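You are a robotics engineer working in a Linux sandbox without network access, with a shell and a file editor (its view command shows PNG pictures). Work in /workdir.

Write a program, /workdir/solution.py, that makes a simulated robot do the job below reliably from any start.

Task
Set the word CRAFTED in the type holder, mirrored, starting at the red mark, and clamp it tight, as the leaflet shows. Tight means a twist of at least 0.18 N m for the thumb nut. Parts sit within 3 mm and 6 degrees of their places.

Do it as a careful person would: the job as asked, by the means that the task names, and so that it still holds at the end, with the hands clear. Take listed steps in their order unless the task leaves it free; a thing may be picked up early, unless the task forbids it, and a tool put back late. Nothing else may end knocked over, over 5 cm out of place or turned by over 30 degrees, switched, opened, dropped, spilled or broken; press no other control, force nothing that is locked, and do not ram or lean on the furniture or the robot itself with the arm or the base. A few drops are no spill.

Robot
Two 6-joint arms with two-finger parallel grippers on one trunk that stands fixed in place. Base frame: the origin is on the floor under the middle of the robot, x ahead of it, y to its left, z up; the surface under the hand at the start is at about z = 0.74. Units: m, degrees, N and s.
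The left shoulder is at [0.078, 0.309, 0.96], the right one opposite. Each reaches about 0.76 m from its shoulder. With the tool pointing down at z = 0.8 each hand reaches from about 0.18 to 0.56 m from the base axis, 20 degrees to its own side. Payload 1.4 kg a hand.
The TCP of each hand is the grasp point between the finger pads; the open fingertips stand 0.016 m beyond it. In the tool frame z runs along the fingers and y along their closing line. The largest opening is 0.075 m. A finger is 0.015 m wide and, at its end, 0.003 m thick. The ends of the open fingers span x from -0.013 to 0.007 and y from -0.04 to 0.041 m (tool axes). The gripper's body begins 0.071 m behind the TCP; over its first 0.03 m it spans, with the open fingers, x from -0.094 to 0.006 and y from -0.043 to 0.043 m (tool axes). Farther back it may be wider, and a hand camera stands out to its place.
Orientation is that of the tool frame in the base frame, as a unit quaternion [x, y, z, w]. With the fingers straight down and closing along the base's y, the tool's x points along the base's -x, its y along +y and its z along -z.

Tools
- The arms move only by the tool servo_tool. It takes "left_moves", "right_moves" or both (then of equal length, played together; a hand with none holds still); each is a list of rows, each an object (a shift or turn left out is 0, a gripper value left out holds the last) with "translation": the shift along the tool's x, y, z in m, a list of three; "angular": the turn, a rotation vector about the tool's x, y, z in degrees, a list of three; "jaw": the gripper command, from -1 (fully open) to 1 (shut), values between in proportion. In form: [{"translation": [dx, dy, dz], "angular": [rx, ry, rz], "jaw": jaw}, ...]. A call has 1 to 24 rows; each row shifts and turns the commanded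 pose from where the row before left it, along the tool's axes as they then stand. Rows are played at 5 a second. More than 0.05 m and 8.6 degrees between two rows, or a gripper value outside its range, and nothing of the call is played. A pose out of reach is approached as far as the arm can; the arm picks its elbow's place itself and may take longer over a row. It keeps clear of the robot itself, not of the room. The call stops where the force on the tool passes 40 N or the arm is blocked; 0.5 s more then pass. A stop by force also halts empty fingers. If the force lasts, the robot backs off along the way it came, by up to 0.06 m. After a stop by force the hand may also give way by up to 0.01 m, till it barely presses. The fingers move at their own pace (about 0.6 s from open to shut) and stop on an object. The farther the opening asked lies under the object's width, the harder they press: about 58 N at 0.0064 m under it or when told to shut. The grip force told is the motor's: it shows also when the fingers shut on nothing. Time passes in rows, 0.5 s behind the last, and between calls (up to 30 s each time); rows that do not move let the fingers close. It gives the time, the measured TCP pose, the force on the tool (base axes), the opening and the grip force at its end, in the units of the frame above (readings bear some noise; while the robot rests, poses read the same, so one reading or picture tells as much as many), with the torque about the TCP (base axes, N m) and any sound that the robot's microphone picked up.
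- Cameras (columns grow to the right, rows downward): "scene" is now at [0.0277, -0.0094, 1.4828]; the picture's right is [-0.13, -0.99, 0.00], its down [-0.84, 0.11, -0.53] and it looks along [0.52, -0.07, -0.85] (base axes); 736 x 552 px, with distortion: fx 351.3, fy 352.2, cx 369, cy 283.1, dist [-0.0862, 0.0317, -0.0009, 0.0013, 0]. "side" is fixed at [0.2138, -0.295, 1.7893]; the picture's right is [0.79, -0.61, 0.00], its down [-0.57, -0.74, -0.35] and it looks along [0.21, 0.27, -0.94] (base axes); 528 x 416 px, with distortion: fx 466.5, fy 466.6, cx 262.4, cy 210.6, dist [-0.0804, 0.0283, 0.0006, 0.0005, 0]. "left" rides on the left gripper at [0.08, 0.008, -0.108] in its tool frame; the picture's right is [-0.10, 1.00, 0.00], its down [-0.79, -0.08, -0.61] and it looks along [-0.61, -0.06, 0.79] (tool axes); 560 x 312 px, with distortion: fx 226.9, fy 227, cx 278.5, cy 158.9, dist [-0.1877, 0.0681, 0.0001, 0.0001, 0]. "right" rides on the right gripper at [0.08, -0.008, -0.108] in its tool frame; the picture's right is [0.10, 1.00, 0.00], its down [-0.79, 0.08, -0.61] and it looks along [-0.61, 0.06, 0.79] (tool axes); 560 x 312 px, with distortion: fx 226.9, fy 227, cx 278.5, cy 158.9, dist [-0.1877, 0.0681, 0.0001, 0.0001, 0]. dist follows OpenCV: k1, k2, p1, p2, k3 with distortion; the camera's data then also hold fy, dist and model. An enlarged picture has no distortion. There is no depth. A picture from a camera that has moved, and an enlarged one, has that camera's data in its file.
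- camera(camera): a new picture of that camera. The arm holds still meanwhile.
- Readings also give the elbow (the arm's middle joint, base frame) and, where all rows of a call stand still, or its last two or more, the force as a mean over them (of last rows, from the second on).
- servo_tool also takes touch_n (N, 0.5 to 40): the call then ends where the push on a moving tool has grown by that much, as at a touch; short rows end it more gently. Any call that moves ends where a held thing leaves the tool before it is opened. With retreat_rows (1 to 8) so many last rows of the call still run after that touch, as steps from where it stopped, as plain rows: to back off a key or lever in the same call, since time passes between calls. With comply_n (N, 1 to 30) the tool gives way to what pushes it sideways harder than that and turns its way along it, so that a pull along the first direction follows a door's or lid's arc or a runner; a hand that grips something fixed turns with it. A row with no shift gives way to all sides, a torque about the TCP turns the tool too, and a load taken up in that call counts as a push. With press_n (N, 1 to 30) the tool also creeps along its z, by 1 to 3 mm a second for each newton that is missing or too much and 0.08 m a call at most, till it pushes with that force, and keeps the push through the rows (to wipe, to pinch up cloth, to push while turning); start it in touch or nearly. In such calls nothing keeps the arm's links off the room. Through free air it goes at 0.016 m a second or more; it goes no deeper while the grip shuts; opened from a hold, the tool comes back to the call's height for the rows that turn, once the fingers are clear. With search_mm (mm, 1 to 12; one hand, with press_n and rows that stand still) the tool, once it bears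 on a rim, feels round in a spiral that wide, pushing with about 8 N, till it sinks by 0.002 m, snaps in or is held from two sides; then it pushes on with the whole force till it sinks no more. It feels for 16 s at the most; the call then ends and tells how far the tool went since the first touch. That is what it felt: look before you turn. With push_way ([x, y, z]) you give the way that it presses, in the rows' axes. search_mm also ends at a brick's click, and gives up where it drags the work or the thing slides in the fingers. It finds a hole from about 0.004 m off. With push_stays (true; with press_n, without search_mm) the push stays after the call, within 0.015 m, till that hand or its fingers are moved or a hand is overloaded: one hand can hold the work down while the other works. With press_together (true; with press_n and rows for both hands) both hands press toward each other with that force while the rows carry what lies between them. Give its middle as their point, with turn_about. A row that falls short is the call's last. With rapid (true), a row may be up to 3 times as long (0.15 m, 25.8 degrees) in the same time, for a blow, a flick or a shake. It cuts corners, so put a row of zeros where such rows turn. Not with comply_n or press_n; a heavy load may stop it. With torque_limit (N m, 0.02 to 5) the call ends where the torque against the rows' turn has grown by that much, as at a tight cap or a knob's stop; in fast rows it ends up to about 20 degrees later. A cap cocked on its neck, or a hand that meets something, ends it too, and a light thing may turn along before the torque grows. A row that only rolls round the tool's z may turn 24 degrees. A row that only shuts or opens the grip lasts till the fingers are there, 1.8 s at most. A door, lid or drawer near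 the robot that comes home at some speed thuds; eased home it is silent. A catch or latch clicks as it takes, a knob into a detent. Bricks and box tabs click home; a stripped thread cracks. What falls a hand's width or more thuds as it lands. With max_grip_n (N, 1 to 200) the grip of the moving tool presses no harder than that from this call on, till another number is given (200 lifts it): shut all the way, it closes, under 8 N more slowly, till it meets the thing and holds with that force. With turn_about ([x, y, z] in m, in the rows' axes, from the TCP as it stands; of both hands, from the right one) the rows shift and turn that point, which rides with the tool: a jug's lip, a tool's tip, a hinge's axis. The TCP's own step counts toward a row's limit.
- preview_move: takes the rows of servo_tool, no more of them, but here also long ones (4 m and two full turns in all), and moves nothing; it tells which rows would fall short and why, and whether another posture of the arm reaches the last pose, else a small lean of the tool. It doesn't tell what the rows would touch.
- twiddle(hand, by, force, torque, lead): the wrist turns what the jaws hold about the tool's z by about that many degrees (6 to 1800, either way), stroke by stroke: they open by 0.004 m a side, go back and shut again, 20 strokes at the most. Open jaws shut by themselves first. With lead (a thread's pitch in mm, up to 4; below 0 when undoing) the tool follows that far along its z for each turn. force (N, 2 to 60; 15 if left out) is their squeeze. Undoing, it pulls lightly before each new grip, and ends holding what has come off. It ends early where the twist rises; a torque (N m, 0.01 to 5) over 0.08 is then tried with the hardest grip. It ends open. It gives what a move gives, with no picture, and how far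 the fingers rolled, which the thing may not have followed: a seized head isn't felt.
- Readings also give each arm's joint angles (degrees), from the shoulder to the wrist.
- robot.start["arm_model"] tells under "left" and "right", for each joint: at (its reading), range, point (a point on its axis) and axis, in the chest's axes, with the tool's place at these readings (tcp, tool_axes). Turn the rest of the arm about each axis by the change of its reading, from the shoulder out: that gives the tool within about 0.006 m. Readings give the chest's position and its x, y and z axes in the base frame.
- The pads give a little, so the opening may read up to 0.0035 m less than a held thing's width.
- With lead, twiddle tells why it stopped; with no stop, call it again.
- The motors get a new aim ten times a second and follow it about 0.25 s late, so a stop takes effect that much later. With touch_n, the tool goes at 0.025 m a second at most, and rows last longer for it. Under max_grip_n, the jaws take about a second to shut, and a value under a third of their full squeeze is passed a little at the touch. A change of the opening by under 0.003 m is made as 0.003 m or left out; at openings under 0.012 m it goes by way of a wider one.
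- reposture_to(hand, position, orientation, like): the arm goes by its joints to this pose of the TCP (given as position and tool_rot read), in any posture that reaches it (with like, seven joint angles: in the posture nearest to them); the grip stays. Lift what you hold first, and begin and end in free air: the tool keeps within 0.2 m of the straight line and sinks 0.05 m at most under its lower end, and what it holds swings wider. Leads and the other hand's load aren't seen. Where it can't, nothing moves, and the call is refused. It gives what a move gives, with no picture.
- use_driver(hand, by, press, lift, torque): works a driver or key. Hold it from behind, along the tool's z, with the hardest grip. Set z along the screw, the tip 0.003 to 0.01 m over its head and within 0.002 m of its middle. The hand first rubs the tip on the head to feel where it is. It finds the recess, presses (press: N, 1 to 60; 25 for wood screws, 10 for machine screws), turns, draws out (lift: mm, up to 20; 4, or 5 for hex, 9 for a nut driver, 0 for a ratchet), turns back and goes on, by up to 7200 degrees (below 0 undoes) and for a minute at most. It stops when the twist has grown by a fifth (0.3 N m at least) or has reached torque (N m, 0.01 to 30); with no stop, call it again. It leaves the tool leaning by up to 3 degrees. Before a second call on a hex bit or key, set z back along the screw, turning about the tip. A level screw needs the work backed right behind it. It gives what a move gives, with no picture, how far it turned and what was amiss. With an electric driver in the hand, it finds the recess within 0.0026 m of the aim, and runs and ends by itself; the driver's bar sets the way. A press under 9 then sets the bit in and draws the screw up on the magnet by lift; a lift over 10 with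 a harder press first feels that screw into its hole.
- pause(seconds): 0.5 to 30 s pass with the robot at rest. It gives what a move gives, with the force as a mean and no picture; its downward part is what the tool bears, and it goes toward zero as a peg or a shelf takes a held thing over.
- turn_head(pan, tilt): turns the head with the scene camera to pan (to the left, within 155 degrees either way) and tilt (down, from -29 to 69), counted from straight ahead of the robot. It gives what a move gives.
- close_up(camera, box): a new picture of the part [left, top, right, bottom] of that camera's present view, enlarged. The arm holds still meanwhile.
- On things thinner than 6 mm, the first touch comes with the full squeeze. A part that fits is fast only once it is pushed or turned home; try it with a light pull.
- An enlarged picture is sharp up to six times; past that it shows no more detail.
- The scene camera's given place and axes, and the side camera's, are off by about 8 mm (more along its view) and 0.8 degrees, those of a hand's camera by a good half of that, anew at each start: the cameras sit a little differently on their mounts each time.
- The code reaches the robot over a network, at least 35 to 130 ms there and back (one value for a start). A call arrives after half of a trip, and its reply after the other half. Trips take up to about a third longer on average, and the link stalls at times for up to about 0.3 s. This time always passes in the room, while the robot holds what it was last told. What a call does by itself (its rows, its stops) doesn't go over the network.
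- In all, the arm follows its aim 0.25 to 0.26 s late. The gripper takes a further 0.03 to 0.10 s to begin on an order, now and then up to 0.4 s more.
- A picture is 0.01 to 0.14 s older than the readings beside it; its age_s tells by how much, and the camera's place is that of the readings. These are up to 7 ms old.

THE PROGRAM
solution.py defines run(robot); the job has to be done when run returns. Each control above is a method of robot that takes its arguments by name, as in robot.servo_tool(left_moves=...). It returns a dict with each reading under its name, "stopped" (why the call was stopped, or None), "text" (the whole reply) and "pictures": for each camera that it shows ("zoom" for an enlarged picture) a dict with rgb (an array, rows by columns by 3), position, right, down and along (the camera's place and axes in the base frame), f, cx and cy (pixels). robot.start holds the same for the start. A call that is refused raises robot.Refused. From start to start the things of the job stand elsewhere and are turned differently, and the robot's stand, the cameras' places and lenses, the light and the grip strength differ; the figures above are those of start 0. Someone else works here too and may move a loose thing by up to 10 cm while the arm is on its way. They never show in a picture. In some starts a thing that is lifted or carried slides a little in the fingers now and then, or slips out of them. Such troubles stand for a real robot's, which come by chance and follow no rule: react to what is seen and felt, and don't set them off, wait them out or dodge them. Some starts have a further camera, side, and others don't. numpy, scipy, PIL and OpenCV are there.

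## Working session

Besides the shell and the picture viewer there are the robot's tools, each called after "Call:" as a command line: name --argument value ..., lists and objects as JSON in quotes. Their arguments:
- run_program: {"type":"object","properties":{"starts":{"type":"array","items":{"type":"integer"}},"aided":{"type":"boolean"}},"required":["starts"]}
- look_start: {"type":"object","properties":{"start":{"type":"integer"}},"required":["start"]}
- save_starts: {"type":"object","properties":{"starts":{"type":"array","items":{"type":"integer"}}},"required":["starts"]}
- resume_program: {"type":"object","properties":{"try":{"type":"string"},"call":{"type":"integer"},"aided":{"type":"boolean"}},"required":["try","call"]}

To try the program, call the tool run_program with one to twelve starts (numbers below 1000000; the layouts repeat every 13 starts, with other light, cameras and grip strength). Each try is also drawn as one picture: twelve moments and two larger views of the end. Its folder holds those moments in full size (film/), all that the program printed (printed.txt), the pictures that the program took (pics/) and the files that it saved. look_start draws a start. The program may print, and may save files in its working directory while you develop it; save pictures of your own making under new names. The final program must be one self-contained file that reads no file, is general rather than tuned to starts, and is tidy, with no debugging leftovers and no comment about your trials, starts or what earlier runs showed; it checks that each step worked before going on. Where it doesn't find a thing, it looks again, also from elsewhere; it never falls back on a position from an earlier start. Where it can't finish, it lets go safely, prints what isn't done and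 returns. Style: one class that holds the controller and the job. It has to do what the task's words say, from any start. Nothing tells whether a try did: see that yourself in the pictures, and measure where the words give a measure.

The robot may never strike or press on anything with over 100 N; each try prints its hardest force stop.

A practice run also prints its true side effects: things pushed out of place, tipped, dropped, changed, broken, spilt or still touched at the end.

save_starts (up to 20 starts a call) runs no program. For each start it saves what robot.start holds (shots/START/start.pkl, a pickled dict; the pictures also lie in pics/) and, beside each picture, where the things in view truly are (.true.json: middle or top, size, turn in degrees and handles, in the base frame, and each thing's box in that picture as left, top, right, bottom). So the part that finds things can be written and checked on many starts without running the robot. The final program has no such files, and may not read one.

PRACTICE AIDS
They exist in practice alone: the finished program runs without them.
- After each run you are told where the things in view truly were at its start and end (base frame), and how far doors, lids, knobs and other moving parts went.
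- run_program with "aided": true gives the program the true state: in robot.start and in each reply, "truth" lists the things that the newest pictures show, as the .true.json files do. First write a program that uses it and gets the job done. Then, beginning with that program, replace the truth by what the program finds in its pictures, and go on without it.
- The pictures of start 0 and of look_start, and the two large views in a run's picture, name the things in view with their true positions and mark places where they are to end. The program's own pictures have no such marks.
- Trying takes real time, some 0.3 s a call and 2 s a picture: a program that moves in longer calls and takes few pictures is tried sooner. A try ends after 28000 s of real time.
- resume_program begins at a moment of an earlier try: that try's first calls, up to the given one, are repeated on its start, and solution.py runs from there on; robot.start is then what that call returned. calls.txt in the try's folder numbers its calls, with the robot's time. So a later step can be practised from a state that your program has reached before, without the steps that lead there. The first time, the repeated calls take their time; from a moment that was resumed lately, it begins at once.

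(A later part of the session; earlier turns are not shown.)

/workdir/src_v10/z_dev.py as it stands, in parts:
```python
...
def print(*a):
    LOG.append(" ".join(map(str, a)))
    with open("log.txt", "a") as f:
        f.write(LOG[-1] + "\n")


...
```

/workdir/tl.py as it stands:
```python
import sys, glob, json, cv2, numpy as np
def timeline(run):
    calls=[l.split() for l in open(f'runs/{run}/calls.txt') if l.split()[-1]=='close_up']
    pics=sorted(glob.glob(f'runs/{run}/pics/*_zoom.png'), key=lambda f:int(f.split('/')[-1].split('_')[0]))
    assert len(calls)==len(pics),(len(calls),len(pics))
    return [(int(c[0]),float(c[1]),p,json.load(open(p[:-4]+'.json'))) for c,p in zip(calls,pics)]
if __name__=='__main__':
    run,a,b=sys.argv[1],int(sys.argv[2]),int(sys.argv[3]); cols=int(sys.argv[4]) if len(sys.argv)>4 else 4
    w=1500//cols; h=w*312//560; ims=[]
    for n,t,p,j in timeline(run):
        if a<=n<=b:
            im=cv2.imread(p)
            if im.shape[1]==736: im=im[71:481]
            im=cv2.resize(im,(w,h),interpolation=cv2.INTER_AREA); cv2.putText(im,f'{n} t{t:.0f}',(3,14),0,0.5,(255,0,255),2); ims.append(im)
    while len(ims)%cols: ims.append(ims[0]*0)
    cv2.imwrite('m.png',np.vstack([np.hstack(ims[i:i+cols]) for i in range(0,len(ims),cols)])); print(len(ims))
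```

View /workdir/runs/071_start136/film.png

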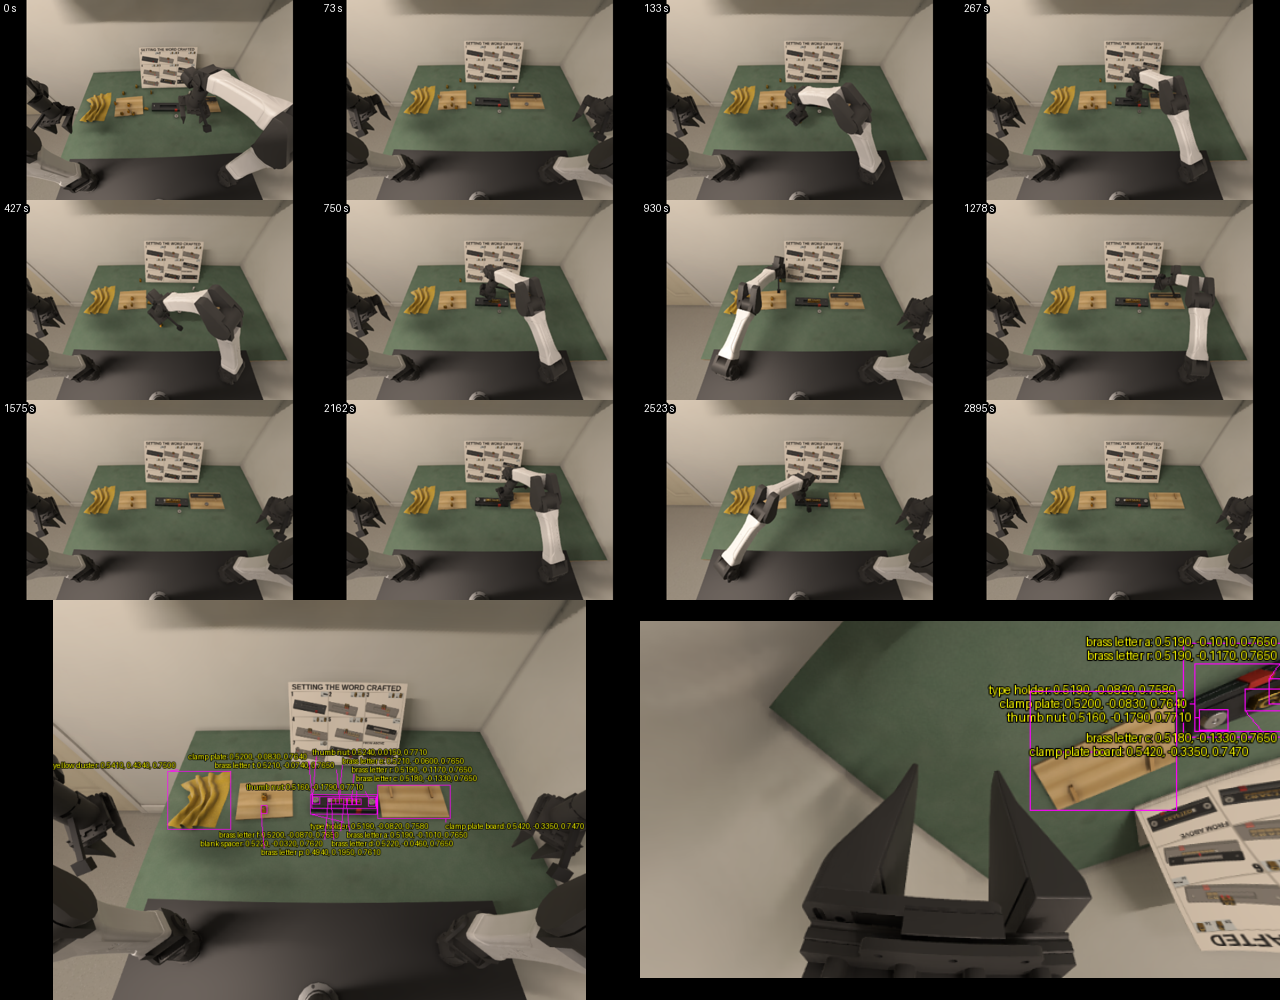

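```bash
cd /workdir && cat runs/071_start136/printed.txt; python3 - <<'E'
from tl import timeline
for n,t,p,j in timeline('071_start136'):
    if 1250<t<2300: print(n,round(t),j.get('camera',''),[round(v,2) for v in j['position']],round(j['f']), end=' | ')
E
```

```text
Looking again, as the left arm doesn't reach that far.
Looking again, as something stops the hand above the D.
Looking again, as the left arm doesn't reach that far.
Looking again, as the left arm doesn't reach that far.
Looking again, as the grip on the spacer is wrong.
Looking again, as the nut isn't where it was.
Looking again, as the nut isn't where it was.
Looking again, as the nut isn't where it was.
Looking again, as the nut isn't where it was.
Looking again, as something stops the hand above the nut.
Looking again, as the nut isn't where it was.
Looking again, as something stops the hand above the nut.
Looking again, as the nut isn't where it was.
Looking again, as something stops the hand above the nut.
551 1258  [0.03, 0.0, 1.49] 425 | 552 1258  [0.03, 0.0, 1.49] 1897 | 555 1268  [0.56, -0.38, 0.81] 466 | 558 1275  [0.57, -0.38, 0.77] 756 | 563 1284  [0.44, -0.14, 0.83] 650 | 572 1303  [0.03, 0.0, 1.49] 425 | 573 1303  [0.03, 0.0, 1.49] 1897 | 574 1304  [0.03, 0.0, 1.49] 1998 | 577 1316  [0.43, -0.11, 0.87] 478 | 579 1319  [0.44, -0.11, 0.84] 758 | 585 1331  [0.53, -0.15, 0.89] 767 | 586 1331  [0.53, -0.15, 0.89] 403 | 588 1335  [0.53, -0.15, 0.88] 403 | 593 1354  [0.53, -0.15, 0.88] 403 | 598 1368  [0.53, -0.15, 0.86] 403 | 606 1386  [0.53, -0.14, 0.88] 403 | 612 1407  [0.53, -0.15, 0.86] 403 | 621 1427  [0.03, 0.0, 1.49] 425 | 622 1427  [0.03, 0.0, 1.49] 1896 | 625 1435  [0.46, -0.07, 0.89] 495 | 628 1442  [0.03, 0.0, 1.49] 425 | 629 1443  [0.03, 0.0, 1.49] 1896 | 632 1451  [0.44, -0.18, 0.89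] 494 | 635 1456  [0.03, 0.0, 1.49] 425 | 636 1456  [0.03, 0.0, 1.49] 1896 | 639 1465  [0.44, -0.12, 0.89] 492 | 642 1471  [0.03, 0.0, 1.49] 425 | 643 1472  [0.03, 0.0, 1.49] 1896 | 646 1480  [0.44, -0.09, 0.89] 494 | 649 1487  [0.03, 0.0, 1.49] 425 | 650 1487  [0.03, 0.0, 1.49] 1896 | 653 1495  [0.43, -0.15, 0.89] 494 | 659 1513  [0.03, 0.0, 1.49] 425 | 660 1513  [0.03, 0.0, 1.49] 1896 | 663 1522  [0.42, -0.08, 0.87] 493 | 666 1528  [0.03, 0.0, 1.49] 425 | 667 1529  [0.03, 0.0, 1.49] 1896 | 668 1529  [0.03, 0.0, 1.49] 1824 | 671 1539  [0.44, -0.05, 0.87] 488 | 677 1557  [0.03, 0.0, 1.49] 425 | 678 1557  [0.03, 0.0, 1.49] 1896 | 679 1558  [0.03, 0.0, 1.49] 1824 | 682 1568  [0.41, -0.15, 0.86] 492 | 685 1575  [0.03, 0.0, 1.49] 425 | 686 1575  [0.03, 0.0, 1.49] 1896 | 687 1576  [0.03, 0.0, 1.49] 1824 | 690 1588  [0.56, -0.22, 0.88] 297 | 697 1609  [0.56, -0.23, 0.84] 296 | 704 1631  [0.57, -0.23, 0.85] 297 | 707 1639  [0.57, -0.23, 0.85] 296 | 715 1658  [0.52, -0.19, 0.89] 257 | 718 1674  [0.53, -0.19, 0.87] 257 | 720 1685  [0.53, -0.19, 0.88] 257 | 722 1697  [0.53, -0.19, 0.87] 257 | 726 1718  [0.53, -0.19, 0.86] 257 | 732 1736  [0.03, 0.0, 1.49] 425 | 733 1736  [0.03, 0.0, 1.49] 1896 | 734 1737  [0.03, 0.0, 1.49] 1824 | 737 1746  [0.36, -0.15, 0.92] 453 | 740 1754  [0.35, -0.09, 0.89] 482 | 746 1771  [0.03, 0.0, 1.49] 425 | 747 1771  [0.03, 0.0, 1.49] 1899 | 748 1772  [0.03, 0.0, 1.49] 1823 | 751 1781  [0.46, -0.24, 0.91] 453 | 754 1788  [0.45, -0.24, 0.88] 489 | 757 1796  [0.45, -0.24, 0.84] 762 | 763 1809  [0.41, -0.18, 0.89] 766 | 764 1809  [0.41, -0.18, 0.89] 408 | 771 1838  [0.41, -0.19, 0.88] 407 | 774 1846  [0.41, -0.19, 0.88] 407 | 776 1848  [0.41, -0.19, 0.87] 407 | 782 1859  [0.03, 0.0, 1.49] 425 | 783 1859  [0.03, 0.0, 1.49] 1896 | 784 1860  [0.03, 0.0, 1.49]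 1823 | 787 1871  [0.48, -0.45, 0.87] 480 | 789 1874  [0.48, -0.45, 0.83] 762 | 795 1887  [0.41, -0.02, 0.87] 767 | 796 1887  [0.41, -0.02, 0.87] 407 | 798 1896  [0.41, -0.02, 0.86] 407 | 800 1903  [0.41, -0.02, 0.85] 407 | 806 1919  [0.03, 0.0, 1.49] 425 | 807 1919  [0.03, 0.0, 1.49] 1897 | 808 1920  [0.03, 0.0, 1.49] 1823 | 812 1932  [0.55, -0.28, 0.89] 403 | 815 1948  [0.55, -0.28, 0.87] 407 | 822 1975  [0.55, -0.28, 0.87] 407 | 829 2002  [0.55, -0.28, 0.87] 407 | 836 2029  [0.55, -0.28, 0.87] 407 | 843 2057  [0.55, -0.28, 0.87] 407 | 850 2083  [0.55, -0.28, 0.87] 407 | 857 2109  [0.55, -0.28, 0.87] 407 | 864 2136  [0.55, -0.28, 0.87] 407 | 871 2162  [0.55, -0.28, 0.87] 407 | 878 2190  [0.55, -0.28, 0.87] 407 | 885 2216  [0.55, -0.28, 0.87] 407 | 892 2244  [0.55, -0.28, 0.87] 407 | 924 2286  [0.55, -0.28, 0.87] 407 | 
```

```bash
cd /workdir && python3 tl.py 071_start136 606 690 5
```

```text
35
```

View /workdir/m.png

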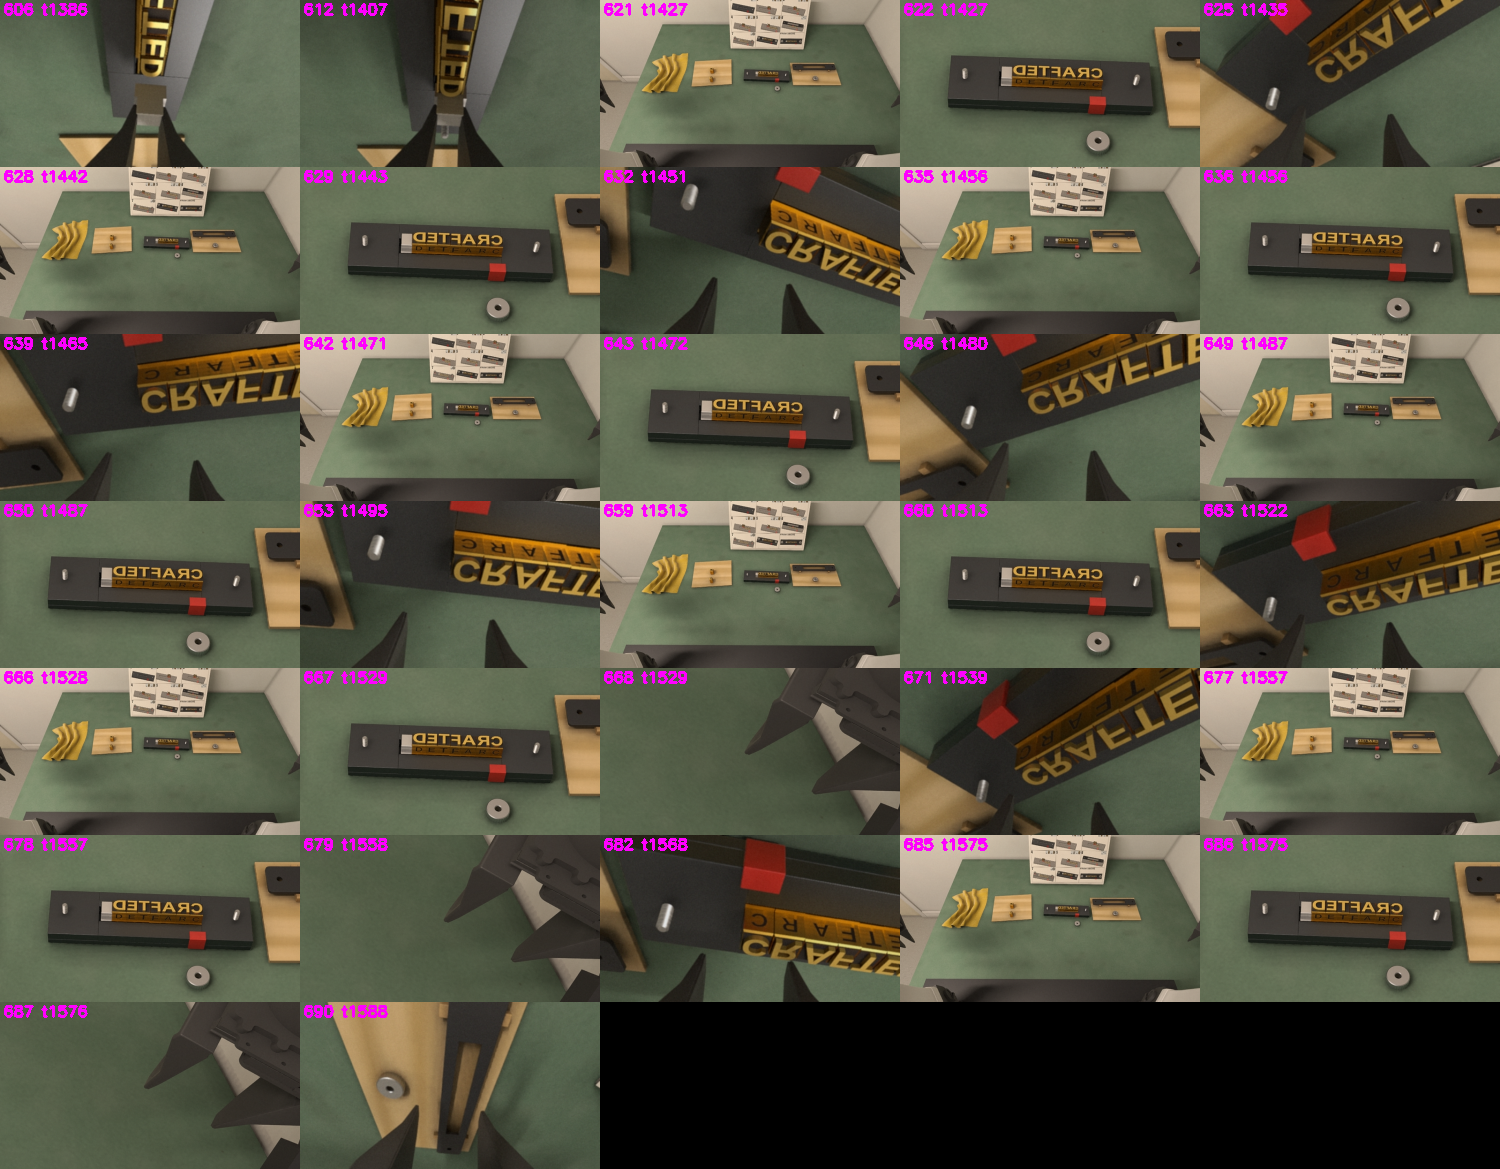

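```bash
cd /workdir && sed -n 520,892p final.py; cat t28.py | head -60
```

```text
def fit(view, form, T, spread, covers=(), reach=0.0, reaches=(5, 4, 3, 2, 2)):
    """Fit one shape to one picture, after a search within reach (m) if one is given."""
    start = best_shift(view, form, T, covers, reach)[1] if reach else T
    return refine([(view, [(form, pose())])], start, T, spread, covers, reaches)


def slopes(image):
    return np.stack([cv2.Sobel(image, cv2.CV_32F, *order, scale=0.125) for order in ((1, 0), (0, 1))])


@cache
def face_patterns():
    """The brightness slopes of each letter's face at each angle, as rows of unit length."""
    rows = []
    for outlines in GLYPHS.values():
        for angle in FACE_ANGLES:
            mask = np.zeros((160, 160), np.uint8)
            corners = [np.array(outline) * MM @ turn("z", angle)[:2, :2].T * 4 / PATCH + 79.5 for outline in outlines]
            cv2.fillPoly(mask, [np.round(16 * c).astype(np.int32) for c in corners], 255, shift=4)
            face = cv2.resize(mask, (40, 40), interpolation=cv2.INTER_AREA).astype(np.float32)
            rows.append(unit(slopes(cv2.GaussianBlur(face, (0, 0), 0.8)).ravel()))
    return np.array(rows, np.float32)


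def read_face(view, place, z, reach, expected=None):
    """The letter that best matches a face at height z within reach of a place, with its score, middle and yaw."""
    n = int(reach / PATCH)
    steps = (np.arange(-n - 20, n + 20) + 0.5) * PATCH
    x, y = np.meshgrid(place[0] + steps, place[1] + steps)
    soft = sample(view.soft, project(view, np.stack([x, y, np.full_like(x, z)], -1)))
    slope = slopes(soft[..., 1] - 0.3 * soft[..., 2])
    slope /= np.sqrt((slope ** 2).sum(0) + 0.25 ** 2)
    windows = sliding_window_view(slope, (2, 40, 40)).reshape((2 * n + 1) ** 2, -1)
    scores = (face_patterns() @ windows.T).reshape(len(GLYPHS), len(FACE_ANGLES), 2 * n + 1, 2 * n + 1) / 20
    name, score = max(zip(GLYPHS, scores), key=lambda pair: pair[1].max() + 0.05 * (pair[0] == expected))
    angle, row, column = np.unravel_index(score.argmax(), score.shape)
    return Record(name=name, score=float(score.max()), yaw=FACE_ANGLES[angle], place=np.array(place[:2]) + (np.array([column, row]) - n) * PATCH)


def locate(view, form, T, spread, covers, reach, axis=UP):
    """The best fit of a shape near pose T; where the first try is poor, it is tried turned about an axis, nearer and farther."""
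    size = np.ptp(form.corners, axis=0).max()
    swing, depth = min(np.degrees(0.006 / size), 10), unit(T[:3, 3] - view.T[:3, 3]) * reach / 3
    best = None
    for angle, nearer in ((0, 0), (1, 0), (-1, 0), (0, 1), (0, -1), (2, 0), (-2, 0), (1, 1), (-1, 1), (1, -1), (-1, -1)):
        start = nudged(T, np.r_[depth * nearer, np.radians(swing * angle) * np.asarray(axis)])
        start = best_shift(view, form, start, covers, reach)[1]
        found = refine([(view, [(form, pose())])], start, T, spread, covers, (9, 8, 6, 5, 4, 3, 2, 2))
        if best is None or found.support > best.support:
            best = found
        if best.support > 0.66:
            break
    return best


def cloth_colour(view):
    """The colour of the table's cloth: the median of the greenest pixels."""
    rgb = cv2.GaussianBlur(view.rgb, (0, 0), 2)[::3, ::3].reshape(-1, 3)
    green = np.log((rgb[:, 1] + 4) ** 2 / (rgb[:, 0] + 4) ** 1.5 / (rgb[:, 2] + 4) ** 0.5)
    tint = np.log(rgb[:, 2] + 4) - np.log(rgb[:, 1] + 4)
    chosen = green > np.quantile(green, 0.85) - 0.04
    return np.median(rgb[chosen & (np.abs(tint - np.median(tint[chosen])) < 0.1)], 0)


def sight_of(view, closer):
    """A wide view sorted into materials, with the part that shows the table; closer takes a close view of a point."""
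    seen = materials(view, cloth_colour(view))
    table = morph(filled(view, blobs(morph(seen.green, cv2.MORPH_OPEN, 5))[0]), cv2.MORPH_ERODE, 9)
    table &= on_plane(view, np.indices(table.shape)[::-1].transpose(1, 2, 0), TABLE)[..., 0] > 0.25
    return Record(view=view, materials=seen, table=table, closer=closer, close_views=[])


def dark_bars(sight, known, sheen):
    """Rectangles around the long dark things, leaving out the known ones. Grey may be lighter by sheen."""
    seen = sight.materials
    dark = ~seen.green & ~seen.brass & (seen.light < sheen * seen.grey - 0.12) & sight.table
    for item in known:
        dark &= ~silhouette(sight.view, item, 3)
    bars = [oblong(sight.view, pixels, TABLE + 0.016) for pixels in blobs(morph(dark, cv2.MORPH_OPEN, 3), 150)]
    return [bar for bar in bars if 0.06 < bar.length < 0.3]


def holder_guesses(sight, marks):
    """For each red mark, the pose round it at which the holder best covers what is iron and leaves the cloth beside it free."""
    seen, guesses = sight.materials, []
    iron = (seen.grey | seen.red | ~seen.green & (seen.light < -0.12)).astype(np.float32)
    top, beside = (np.array([(x, y, HOLDER_TOP) for x in range(-110, 111, 10) for y in ys]) * MM for ys in ((-20, 0, 20), (-58, 44)))
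    for point in marks:
        poses = np.array([flat([*point[:2], TABLE], yaw) @ pose(-RED_MARK) for yaw in range(0, 360, 2)])
        covered, around = (sample(iron, project(sight.view, placed(poses, points))).mean(1) for points in (top, beside))
        merit = gaussian_filter1d(covered - around, 1.5, mode="wrap")
        if merit.max() > 0.35:
            guesses.append((merit.max(), poses[merit.argmax()]))
    return [T for _, T in sorted(guesses, key=lambda guess: -guess[0])]


def close_view(sight, point):
    """A close view that shows the point well inside; a new one is only taken if none does."""
    for view in sight.close_views:
        if inside(view, project(view, point), 0.035 * view.f / np.linalg.norm(point - view.T[:3, 3])):
            return view
    sight.close_views.append(sight.closer(point))
    return sight.close_views[-1]


def differences(before, view):
    """Where a view differs from an earlier one of the same camera pose."""
    if before is None:
        return np.ones(view.rgb.shape[:2], bool)
    change = cv2.GaussianBlur(np.log(view.rgb + 12) - np.log(before.rgb + 12), (0, 0), 1.0)
    return np.abs(change - np.median(change, (0, 1))).max(2) > 0.11


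# ---------------------------------------------------------------- the arms
# Joints, in degrees: swing, shoulder, elbow, wrist pitch, wrist side, roll.

ARM_BASES = {"left": (0.06, 0.3, 0), "right": (0.06, -0.3, 0)}
SHOULDER_OUT, UPPER_ARM, FOREARM, WRIST, HAND, HAND_OFFSET = 0.02, 0.264, 0.2523, 0.074, 0.1663, 0.044
ELBOW_CROOK = np.radians(13.76)
JOINT_RANGE = np.array([(-100, -60, 20, -85, -84, -116), (100, 100, 165, 85, 84, 116)])
STRETCHED = 45
DOWN = np.diag([-1.0, 1.0, -1.0])

# Friction and play make a joint's end place depend on the way it came, so exact moves always end in these directions.
APPROACH = np.array([-1, 1, 1, -1, 1, 1])
BACK_OFF = np.array([1.3, 0, 1.5, 0, 1.8, 1.6])
LAG_ON, LAG_BACK = np.array([0.37, 1.6, 0.3, 1.1, 1.0, 0.7]), np.array([0.43, 1.9, 1.25, 1.35, 1.2, 0.9])
PLAY = np.array([0.185, 0, 0, 0, 0.175, 0.12])

# An arm's error: six joint offsets, a shift of its base, and a twist of the tool that holds only near the present posture.
LOCAL_DOUBT = spread_of(0.0025, 0.7)
ARM_DOUBT = block_diag(np.diag([2.0, 2, 2, 2.5, 2.5, 2]) ** 2, np.eye(3) * 0.01 ** 2, LOCAL_DOUBT)


def fk(base, q):
    swing, shoulder, elbow, wrist, side, roll = np.radians(q)
    out, left = np.array([np.cos(swing), np.sin(swing), 0]), np.array([-np.sin(swing), np.cos(swing), 0])
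    fore, pitch = shoulder + elbow - ELBOW_CROOK, shoulder + elbow + wrist - np.pi / 2
    ahead, under = np.cos(pitch) * out - np.sin(pitch) * UP, -np.sin(pitch) * out - np.cos(pitch) * UP
    centre = (base + (SHOULDER_OUT + UPPER_ARM * np.sin(shoulder) + FOREARM * np.sin(fore)) * out
              + (UPPER_ARM * np.cos(shoulder) + FOREARM * np.cos(fore)) * UP + WRIST * ahead)
    z, y0 = np.cos(side) * ahead + np.sin(side) * left, np.cos(side) * left - np.sin(side) * ahead
    x, y = np.cos(roll) * under + np.sin(roll) * y0, np.cos(roll) * y0 - np.sin(roll) * under
    return pose(centre + HAND * z + HAND_OFFSET * x, np.column_stack([x, y, z]))


def ik(base, T):
    """Joints for a pose or an array of poses; out of reach, the elbow comes out straight."""
    x, z = T[..., :3, 0], T[..., :3, 2]
    centre = T[..., :3, 3] - HAND * z - HAND_OFFSET * x - base
    swing = np.arctan2(centre[..., 1], centre[..., 0])
    out = np.stack([np.cos(swing), np.sin(swing), 0 * swing], -1)
    side = np.arcsin(np.clip((z * np.cross(UP, out)).sum(-1), -1, 1))
    pitch = np.arctan2(-z[..., 2], (z * out).sum(-1))
    r = np.hypot(centre[..., 0], centre[..., 1]) - SHOULDER_OUT - WRIST * np.cos(pitch)
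    h = centre[..., 2] + WRIST * np.sin(pitch)
    fold = np.arccos(np.clip((r * r + h * h - UPPER_ARM ** 2 - FOREARM ** 2) / (2 * UPPER_ARM * FOREARM), -1, 1))
    shoulder = np.arctan2(r, h) - np.arctan2(FOREARM * np.sin(fold), UPPER_ARM + FOREARM * np.cos(fold))
    elbow = fold + ELBOW_CROOK
    under = -np.sin(pitch)[..., None] * out - np.cos(pitch)[..., None] * UP
    roll = np.arctan2((np.cross(under, x) * z).sum(-1), (under * x).sum(-1))
    return np.degrees(np.stack([swing, shoulder, elbow, pitch - shoulder - elbow + np.pi / 2, side, roll], -1))


def jacobian(base, q):
    """The tool's twist for a degree of each joint."""
    T = fk(base, q)
    return np.column_stack([gap(T, fk(base, q + 0.01 * joint)) / 0.01 for joint in np.eye(6)])


def lifted(base, q, rise):
    """Joints that put the TCP straight above where q has it, by the shoulder and the wrist alone."""
    q = np.array(q, float)
    goal = fk(base, q)[:3, 3] + rise * UP
    for _ in range(3):
        at = fk(base, q)[:3, 3]
        moves = np.column_stack([fk(base, q + np.eye(6)[k])[:3, 3] - at for k in (1, 3)])
        q[[1, 3]] += np.linalg.lstsq(moves, goal - at, rcond=None)[0]
    q[3] = np.clip(q[3], -84, 84)
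    return q


def strain(q):
    """A cost that grows as joints near their limits, and is infinite where they leave no room to work."""
    q = np.asarray(q)
    room = np.stack([q[..., 2] - 25, 150 - q[..., 2], 79 - np.abs(q[..., 3]), 78 - np.abs(q[..., 4]),
                     112 - np.abs(q[..., 5]), q[..., 1] + 25, 75 - np.abs(q[..., 0])], -1)
    cost = np.maximum(1 - room / [25, 10, 10, 15, 15, 10, 10], 0) ** 2 @ [3.5, 1, 1, 1, 1, 1, 1]
    return np.where(room.min(-1) < 0, np.inf, cost)


def between(a, b, count):
    return [a + (b - a) * (i + 1) / count for i in range(count)]


def rows_to(arm, T):
    """Rows of servo_tool that lead the arm's commanded pose on to T, rounded as finely as the robot takes them."""
    way, rows = gap(arm.aim, T), []
    for left in range(int(max(np.linalg.norm(way[:3]) / 0.048, np.degrees(np.linalg.norm(way[3:])) / 8.4)) + 1, 0, -1):
        step = inv(arm.aim) @ nudged(arm.aim, gap(arm.aim, T) / left)
        shift, spin = step[:3, 3].round(4), np.degrees(rotvec(step[:3, :3])).round(2)
        arm.aim = arm.aim @ pose(shift, Rotation.from_rotvec(np.radians(spin)).as_matrix())
        rows.append({"translation": shift.tolist(), "angular": spin.tolist()})
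    return rows


def jaw_for(opening):
    return float(np.clip(1 - opening / 0.038, -1, 1))


@lru_cache(1024)
def hand_turn(yaw, tilt):
    """The tool's axes with its closing line level: pointing down, tipped by tilt towards the heading yaw."""
    return turn("z", yaw) @ turn("y", -tilt) @ DOWN


def finger_face(step):
    """Points (x, z in mm) that fill the side view of a finger up to the gripper's body."""
    outline = np.array([(6.5, -71), (6.5, 8), (4.8, 15), (0, 16.5), (-9.8, 11.65), (-28.6, -13.7), (-94, -71)], np.float32)
    rim = [p + (q - p) * k for p, q in loop(outline) for k in np.arange(0, 1, step / np.linalg.norm(q - p))]
    grid = [(x, z) for x in np.arange(-30, 7, step) for z in np.arange(-14, 16, step)]
    return np.array(rim + [p for p in grid if cv2.pointPolygonTest(outline, p, False) > 0], float)


PAD = finger_face(1.0) * MM


@lru_cache(64)
def hand_points(opening_mm):
    """Points on the fingers, and on the gripper's body and the camera, in the tool frame."""
    face = finger_face(5.0)
    thickness = np.interp(face[:, 1], [-54, -30, -13.7, 16.5], [24.5, 14.5, 7.5, 3.1])
    fingers = [np.column_stack([face[:, 0], s * (opening_mm / 2 + k * thickness), face[:, 1]]) for s in (-1, 1) for k in (0, 1)]
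    body = [(x, y, z) for x, z in ((-94, -71), (-94, -101), (6, -71)) for y in range(-44, 45, 11)]
    camera = [(x, y, z) for x, z in ((69, -116), (80, -108), (91, -99), (100, -110), (108, -122)) for y in range(-24, 25, 12)]
    wrist = [point for z in (-140, -200) for point in ring(-44, 0, z, 40, 8)]
    return np.concatenate(fingers) * MM, np.array(body + camera + wrist) * MM


def clearance(points, obstacles):
    """The least distance from each set of points (last axis but one) to the obstacles, up to 0.03 m."""
    low, high = points.min(-2), points.max(-2)
    least = np.full(points.shape[:-2], 0.03)
    for item in obstacles:
        corners = apply(item.T, item.form.corners)
        near = np.all((low < corners.max(0) + 0.03) & (high > corners.min(0) - 0.03), -1)
        local = apply(inv(item.T), points[near])
        close = np.all((local > item.form.corners.min(0) - 0.03) & (local < item.form.corners.max(0) + 0.03), -1)
        distance = np.full(close.shape, 0.03)
        distance[close] = np.min([(local[close] @ planes[:, :3].T + planes[:, 3]).max(-1) for planes in item.form.hulls], 0)
        least[near] = np.minimum(least[near], distance.min(-1))
    return least


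def grip_pose(place, yaw, tilt, low, high, front=None, back=None):
    """The tool's pose with the fingertips down to height low on a thing that reaches up to high.

    What the pads cover is centred over place; or, along the heading, it ends at front or begins at back from there.
    """
    R = hand_turn(0, tilt)
    ahead, up = PAD @ R[0, [0, 2]], PAD @ R[2, [0, 2]]
    covered = ahead[up - up.min() < high - low]
    shift = front - covered.max() if front is not None else back - covered.min() if back is not None else -covered.mean()
    return flat([place[0], place[1], low - up.min()], yaw) @ pose([shift, 0, 0], R)


def bearing(item):
    """The heading that a thing's grips are counted from: towards its head if it lies, else its x."""
    return heading(item.T[:3, 2]) if item.stance in LYING else yaw_of(item.T)


def is_round(item):
    """Whether a thing can be gripped alike from every heading."""
    return item.name == "nut" and item.stance not in LYING


def grip_on(item, swivel, tilt):
    """The tool's pose on a thing. The pads stay clear of a piece's side that meets its neighbour; far away, the tips alone take it."""
    corners, yaw = apply(item.T, item.form.corners), bearing(item) + swivel
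    foot, top = corners[:, 2].min(), corners[:, 2].max()
    if item.stance in LYING:
        free, low = (0.0025, 0.0064) if item.name == "nut" else (0.0135, 0.0035)
        edge = {0: {"back": free}, 180: {"front": -free}}.get(swivel)
        return grip_pose(item.T[:3, 3] if edge else middle_of(item), yaw, tilt, max(foot + low, item.floor), top, **edge or {})
    if item.name not in WIDTHS:
        middle, (low, high) = middle_of(item), (-0.003, 0.0055) if item.name == "nut" else (-0.0045, 0.002)
        return grip_pose(middle, yaw, tilt, max(middle[2] + low, item.floor), max(middle[2], item.floor) + high)
    side = (WIDTHS[item.name] / 2 - 1) * MM
    edge = {"front": 0.0055} if tilt > STRETCHED else {0: {"front": side}, 180: {"back": -side}}.get(swivel, {})
    return grip_pose(middle_of(item), yaw, tilt, foot + np.interp(tilt, [STRETCHED, 55], [0.0148, 0.0193]), min(top, foot + 0.027), **edge)


def plate_grip(plate, swivel, tilt, cant, along):
    """The tool's pose on the plate, some way along it from its middle, and canted about its length to gain reach."""
    middle = middle_of(plate)
    place = middle + along * plate.T[:3, 0] - 0.15 * MM * abs(cant) * UP
    return pose(place, turn(plate.T[:3, 0], cant)) @ shifted(grip_on(plate, swivel, tilt), -middle)


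def within_jaws(item, tool):
    """The corners of a thing that lie between the open fingers."""
    return item.form.corners[np.abs(apply(inv(tool) @ item.T, item.form.corners)[:, 1]) < 0.05]


def width_across(item, tool):
    """The least and the greatest width that the jaws may find on a thing."""
    corners = within_jaws(item, tool)
    if item.name in WIDTHS:
        corners = corners[corners[:, 2] > 0.0125] if abs(item.T[:3, 2] @ tool[:3, 1]) < 0.1 else corners
    span = np.ptp(apply(item.T, corners) @ tool[:3, 1])
    square = is_round(item) or np.abs(item.T[:3, :3].T @ tool[:3, 1]).max() > 0.985
    doubt = 0.0025 * (item.name == "brass")
    return (span if square else 0.012) - doubt, span + doubt


def hold_on(item, tool):
    """A thing's pose in the tool frame once the pads have centred it and turned it square."""
    corners = within_jaws(item, tool)
    middle = apply(item.T, (corners.min(0) + corners.max(0)) / 2)
    across = item.T[:3, np.abs(item.T[:3, :3].T @ tool[:3, 1]).argmax()]
    angle = wrap(heading(tool[:3, 1]) - heading(across), 180) * (not is_round(item))
    return shifted(inv(tool) @ flat(middle, angle) @ shifted(item.T, -middle), [0, -apply(inv(tool), middle)[1], 0])


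def set_down_pose(form, hold, place, yaw, tilt):
    """The tool's pose that rests a held shape on the table at a place."""
    tool = pose(R=hand_turn(yaw, tilt))
    corners = apply(tool @ hold, form.corners)
    return shifted(tool, [*(place - corners.mean(0)[:2]), TABLE - corners[:, 2].min()])


# ---------------------------------------------------------------- the job

TRAVEL_HEIGHT = TABLE + 0.052
OVERVIEW = (0.5, 0.0, TABLE)
STAND = block("robot's stand", np.array([(-0.2, -0.42), (-0.2, 0.42), (0.2, 0.42), (0.2, -0.42)]), 0.135)
SWIVELS, TILTS = np.arange(0, 360, 15), np.arange(-40, 56, 5)
AWKWARD = 0.5 * ((TILTS - 15) / 35) ** 2
SPOTS = np.array([(x, y) for x in np.arange(0.29, 0.48, 0.03) for y in np.arange(-0.28, 0.29, 0.04)])
SPARE, AMPLE, NUT_ROOM = 0.005, 0.0085, 0.042
NUT_DOWN = PLATE_TOP + 2.3
TWIST = 0.3
TIGHTENING = (1, -1, 1)
PATIENCE = 10


@cache
def spot_tools():
    """The tool's poses on a piece that stands on the table, by spot, heading and tilt."""
    tools = np.array([[grip_pose((0, 0), yaw, tilt, TABLE + 0.012, TABLE + 0.027) for tilt in TILTS] for yaw in SWIVELS])
    return np.array([shifted(tools, [*spot, 0]) for spot in SPOTS])


@cache
def spot_penalties():
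    """What those poses cost by their tilt; infinite where the hand would come near the robot's stand."""
    body = hand_points(26)[1]
    room = np.array([clearance(placed(tools, body), [STAND]) for tools in spot_tools()])
    return np.where(room < 0.012, np.inf, AWKWARD)


def onward(efforts, ends):
    """The cost of going on from each spot and heading, given what each grip (arm, swivel, tilt) costs at its far end."""
    return np.min([(np.roll(efforts, -k, 2) + ends[:, None, None, k]).min((0, 3)) for k in range(len(SWIVELS))], 0) + 1.5


def setback(reason):
    """A step went wrong in a way that a new look at the table may mend."""
    raise InterruptedError(reason)


class Typesetter:
from t26 import *
for run,c,tr,pics in cases():
    if not run.startswith('056'): continue
    J,sight,close=load(run,c,pics); J.plate,J.plate_on=pickle.load(open(f'/tmp/pl_{run}_{c}.pkl','rb'))
    print([(i.name,middle_of(i).round(3)) for i in J.loose])
    ways = list(product((-PLATE_END, PLATE_END), (-90, 90), TILTS[TILTS >= -15]))
    grips = np.array([grip_pose((end, 0), yaw, tilt, 0.001, 0.004) for end, yaw, tilt in ways])
    opening = width_across(J.plate, J.plate.T @ grips[0])[1] + 2 * SPARE; print(opening)
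    f,b=(placed(J.plate.T@grips,p) for p in hand_points(round(opening/MM)))
    for w,g,ff,bb in zip(ways,grips,f,b):
        if w[1]==90: print(w,[round(clearance(ff[None],o)[0]*1e3,1) for o in ([J.holder],J.row)],round((bb[:,2].min()-TABLE)*1e3),[J.reach_cost(a,(J.plate.T@g)[None])[0].round(1) for a in J.arms])
    for st in (4,5,6):
        J.stalls=st; m=J.plan_plate_detour(J.plate); print(st,m and (m.arm.name,m.grip[:3,3]))
```

```bash
cd /workdir && cat t26.py | head -70; cat t_survey.py | head -70; cat mk.sh; cat exp_full.py; cat src/z_dev.py | head -60; sed -n 560,630p runs/071_start136/calls.txt | tr '\n' ';'
```

```text
from t23 import *
def cases():
    for r in '052 053 054 055 056 057 058 060 065'.split():
        run=glob.glob(f'runs/{r}_*')[0][5:]
        log=open(f'runs/{run}/log.txt').read()
        calls=[int(l.split()[0])-494 for l in open(f'runs/{run}/calls.txt') if l.split()[-1]=='close_up' and int(l.split()[0])>494]
        pics=sorted(glob.glob(f'runs/{run}/pics/*_zoom.png'), key=lambda f:int(f.split('/')[-1].split('_')[0]))[-len(calls):]
        seen=set()
        for c,tr in re.findall(r'^\[(\d+) t\d+\] PLATE.*(\[\(.*\)\])$',log,re.M):
            if tr in seen: continue
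            seen.add(tr); c=int(c); k=calls.index(c); j=k
            while j>0 and calls[j-1]==calls[j]-1: j-=1
            yield run,c,tr,pics[j:k+1]
def load(run,c,pics):
    J=state(run,c); J.note2=lambda *a:print('      ',*a)
    if len(J.row)<8: J.row=[thing(n,piece_shape(n),J.holder.T@packed(n)) for n in ROW]
    views=[zoomview(p,J.head) for p in pics]
    wide,close=views[:2]
    found=locate(close,J.holder.form,J.holder.T,spread_of([0.015,0.015,0.0003],[0.3,0.3,3]),[(i.form,i.T) for i in J.row],0.02)
    close.T=flat([*found.T[:2,3],TABLE],yaw_of(found.T))@inv(found.T)@close.T
    sight=sight_of(wide,lambda p:min(views[1:],key=lambda v:np.linalg.norm(project(v,p)-v.size/2)))
    J.stalls=0
    return J,sight,close
if __name__=='__main__':
    for n,(run,c,tr,pics) in enumerate(cases()):
        if n%2!=int(sys.argv[1]): continue
        J,sight,close=load(run,c,pics); t=time.time(); print(run,c,tr,len(pics))
        J.find_plate(sight)
        if J.plate is None or J.plate.support<0.66: J.read_plate(sight,close)
        print('   ->',J.plate_on,J.plate and (middle_of(J.plate).round(3),round(yaw_of(J.plate.T)),round(lean_of(J.plate.T))),round(time.time()-t),'s',flush=True)
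from dev import *
class Fake:
    def __init__(s,st):
        s.start=pickle.load(open(f'shots/{st}/start.pkl','rb')); s.log=pickle.load(open(f'runs/007_start{st}/log.pkl','rb')); s.n=0
        s.start['pictures']['scene']=s.log[0]['pic']
    def turn_head(s,**k): return {}
    def camera(s,camera): return {'pictures':{'scene':s.log[0]['pic']}}
    def close_up(s,camera,box):
        s.n+=1
        if box[2]-box[0]>300: return {'pictures':{'zoom':s.log[1]['pic']}}
        p=s.log[0]['pic'];K=np.array([[p['f'],0,p['cx']],[0,p['fy'],p['cy']],[0,0,1]])
        c=cv2.undistortPoints(np.array([[[(box[0]+box[2])/2,(box[1]+box[3])/2]]]),K,p['dist'])[0,0]; f=p['f']*736/(box[2]-box[0])*0.97
        cx,cy=368-f*c[0],276-f*c[1]; im=np.zeros((552,736,3),np.uint8)
        for l in s.log[1:]:
            q=l['pic'];k=f/q['f'];M=np.array([[k,0,cx-k*q['cx']],[0,k,cy-k*q['cy']]])
            w=cv2.warpAffine(q['rgb'],M,(736,552),flags=cv2.INTER_CUBIC);m=cv2.erode(cv2.warpAffine(np.ones((552,736),np.uint8),M,(736,552)),np.ones((7,7)))>0
            im[m]=w[m]
        return {'pictures':{'zoom':dict(rgb=im,f=f,cx=cx,cy=cy)}}
if __name__=='__main__':
  from tru import things
  ims=[]
  for st in map(int,sys.argv[1:]):
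    r=Fake(st);J=Typesetter(r);J.note2=lambda *a:None;J.park=lambda a:(setattr(a,'read',np.array([40*a.outward,-5,105,73,0,0])),setattr(a,'parked',True));t0=time.time();J.survey()
    tr=things(st)+[t for l in r.log for t in l['truth']]
    h=[t for t in tr if t['name']=='type holder'][0];off=np.array(h['centre'][:2])-J.holder.T[:2,3]
    out=[]
    for it in [J.holder,J.plate]+J.loose:
        m=middle_of(it);m[:2]+=off;t=min([t for t in tr if 'board' not in t['name']],key=lambda t:apart(m,t['centre']))
        d=(m-t['centre'])*1e3;nm=t['name'].split()[-1]
        ok=nm.lower()==it.name.lower()
        out.append(f"{it.name}{'' if ok else '!'+nm}({d[0]:.0f},{d[1]:.0f},{d[2]:.0f}"+(f",y{wrap(yaw_of(it.T)-t['yaw'],180 if it.name=='spacer' else 360):.0f}" if it.name not in('nut','brass','unknown') else '')+(f",{it.stance},t{t['tilt']},{heading(it.T[:3,2]):.0f}/{t['yaw']}" if it.stance!='upright' else '')+(f",s{it.support:.2f}" if it.support else '')+")")
    print(st,r.n,round(time.time()-t0,1),(off*1e3).round(),[f.name[0] for f in J.fixtures],' '.join(out))
    v=J.overview;im=v.rgb[:,:,::-1].astype(np.uint8).copy()
    for it in J.obstacles(): cv2.polylines(im,[cv2.convexHull(project(v,apply(it.T,it.form.corners)).astype(np.int32))],True,(255,0,255))
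    ims.append(im[130:400])
  grid(ims[:8],2,'pics/m.png')
#!/bin/sh
cat src/[a-y]_*.py src/z_dev.py ${1:-exp.py} > solution.py
python3 -m py_compile solution.py


def run(robot):
    J = Dev(robot)
    J.work()
    J.verdict()


import pickle, time, sys, builtins
LOG = []


def print(*a):
    LOG.append(" ".join(map(str, a)))
    with open("log.txt", "a") as f:
        f.write(LOG[-1] + "\n")


plain_locate = locate


def locate(view, form, T, spread, covers, reach, axis=UP):
    r = plain_locate(view, form, T, spread, covers, reach, axis)
    Dev.found = r
    with open("looks.pkl", "ab") as f:
        pickle.dump(dict(call=view.call, viewT=view.T, form=form, T=T, spread=spread, covers=covers, reach=reach, axis=axis, found=r, by=sys._getframe(1).f_code.co_name), f)
    return r


np.set_printoptions(precision=2, suppress=True, linewidth=200)


def overlay(view, parts, covers=()):
    im = view.rgb[:, :, ::-1].astype(np.uint8).copy()
    for k, (form, T) in enumerate(parts):
        idx = visible_edges(view, form, T, covers)
        for p in project(view, apply(T, form.points[idx]))[::2]:
            cv2.circle(im, (int(p[0] * 16), int(p[1] * 16)), 8, [(255, 0, 255), (0, 255, 255), (255, 255, 0)][k % 3], -1, cv2.LINE_AA, 4)
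    return im


class Dev(Typesetter):
    count = 0
    calls = 0
    loud = False
    truth = []

    def note(self, *a):
        out = []
        for v in a:
            if isinstance(v, np.ndarray) and v.shape == (6,):
                v = np.r_[v[:3] * 1e3, np.degrees(v[3:])].round(1)
            out.append(round(v, 4) if isinstance(v, float) else v)
        print(f"[{self.calls} t{self.reply['t']:.0f}]", *out)

    def note2(self, *a):
        if self.loud or a[0] in ("stud", "take", "plate") or (a[0] == "row" and a[1] in ROW[len(self.row):][:1] and len(self.row) >= self.known - 1): self.note(*a)

    known = 0

    def survey(self):
        self.known = len(self.row) + 1
        super().survey()
        if self.overview is not None:
            v = self.overview; im = v.rgb[:, :, ::-1].astype(np.uint8).copy()
            for it in self.obstacles():
560 1279.0 s servo_tool;561 1280.6 s servo_tool;562 1283.8 s servo_tool;563 1283.9 s close_up;564 1287.0 s servo_tool;565 1288.8 s servo_tool;566 1289.5 s servo_tool;567 1291.7 s servo_tool;568 1293.5 s servo_tool;569 1296.3 s servo_tool;570 1301.8 s servo_tool;571 1302.5 s reposture_to;572 1302.6 s close_up;573 1302.8 s close_up;574 1303.5 s close_up;575 1312.1 s servo_tool;576 1315.7 s servo_tool;577 1315.8 s close_up;578 1319.2 s servo_tool;579 1319.3 s close_up;580 1322.0 s servo_tool;581 1322.8 s servo_tool;582 1324.4 s servo_tool;583 1327.2 s servo_tool;584 1330.7 s servo_tool;585 1330.8 s close_up;586 1331.0 s close_up;587 1335.4 s servo_tool;588 1335.4 s close_up;589 1343.0 s servo_tool;590 1346.6 s servo_tool;591 1350.2 s servo_tool;592 1353.8 s servo_tool;593 1353.8 s close_up;594 1357.7 s servo_tool;595 1361.2 s servo_tool;596 1364.8 s servo_tool;597 1368.4 s servo_tool;598 1368.5 s close_up;599 1371.3 s servo_tool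;600 1372.1 s servo_tool;601 1374.0 s servo_tool;602 1376.2 s servo_tool;603 1377.0 s servo_tool;604 1381.9 s servo_tool;605 1385.5 s servo_tool;606 1385.5 s close_up;607 1393.0 s servo_tool;608 1396.6 s servo_tool;609 1400.2 s servo_tool;610 1403.8 s servo_tool;611 1407.3 s servo_tool;612 1407.4 s close_up;613 1414.2 s servo_tool;614 1415.2 s servo_tool;615 1416.9 s servo_tool;616 1417.7 s servo_tool;617 1419.9 s servo_tool;618 1421.7 s servo_tool;619 1425.9 s servo_tool;620 1426.7 s reposture_to;621 1426.8 s close_up;622 1427.0 s close_up;623 1431.8 s servo_tool;624 1435.4 s servo_tool;625 1435.4 s close_up;626 1441.5 s servo_tool;627 1442.3 s reposture_to;628 1442.4 s close_up;629 1442.6 s close_up;630 1447.3 s servo_tool;
```

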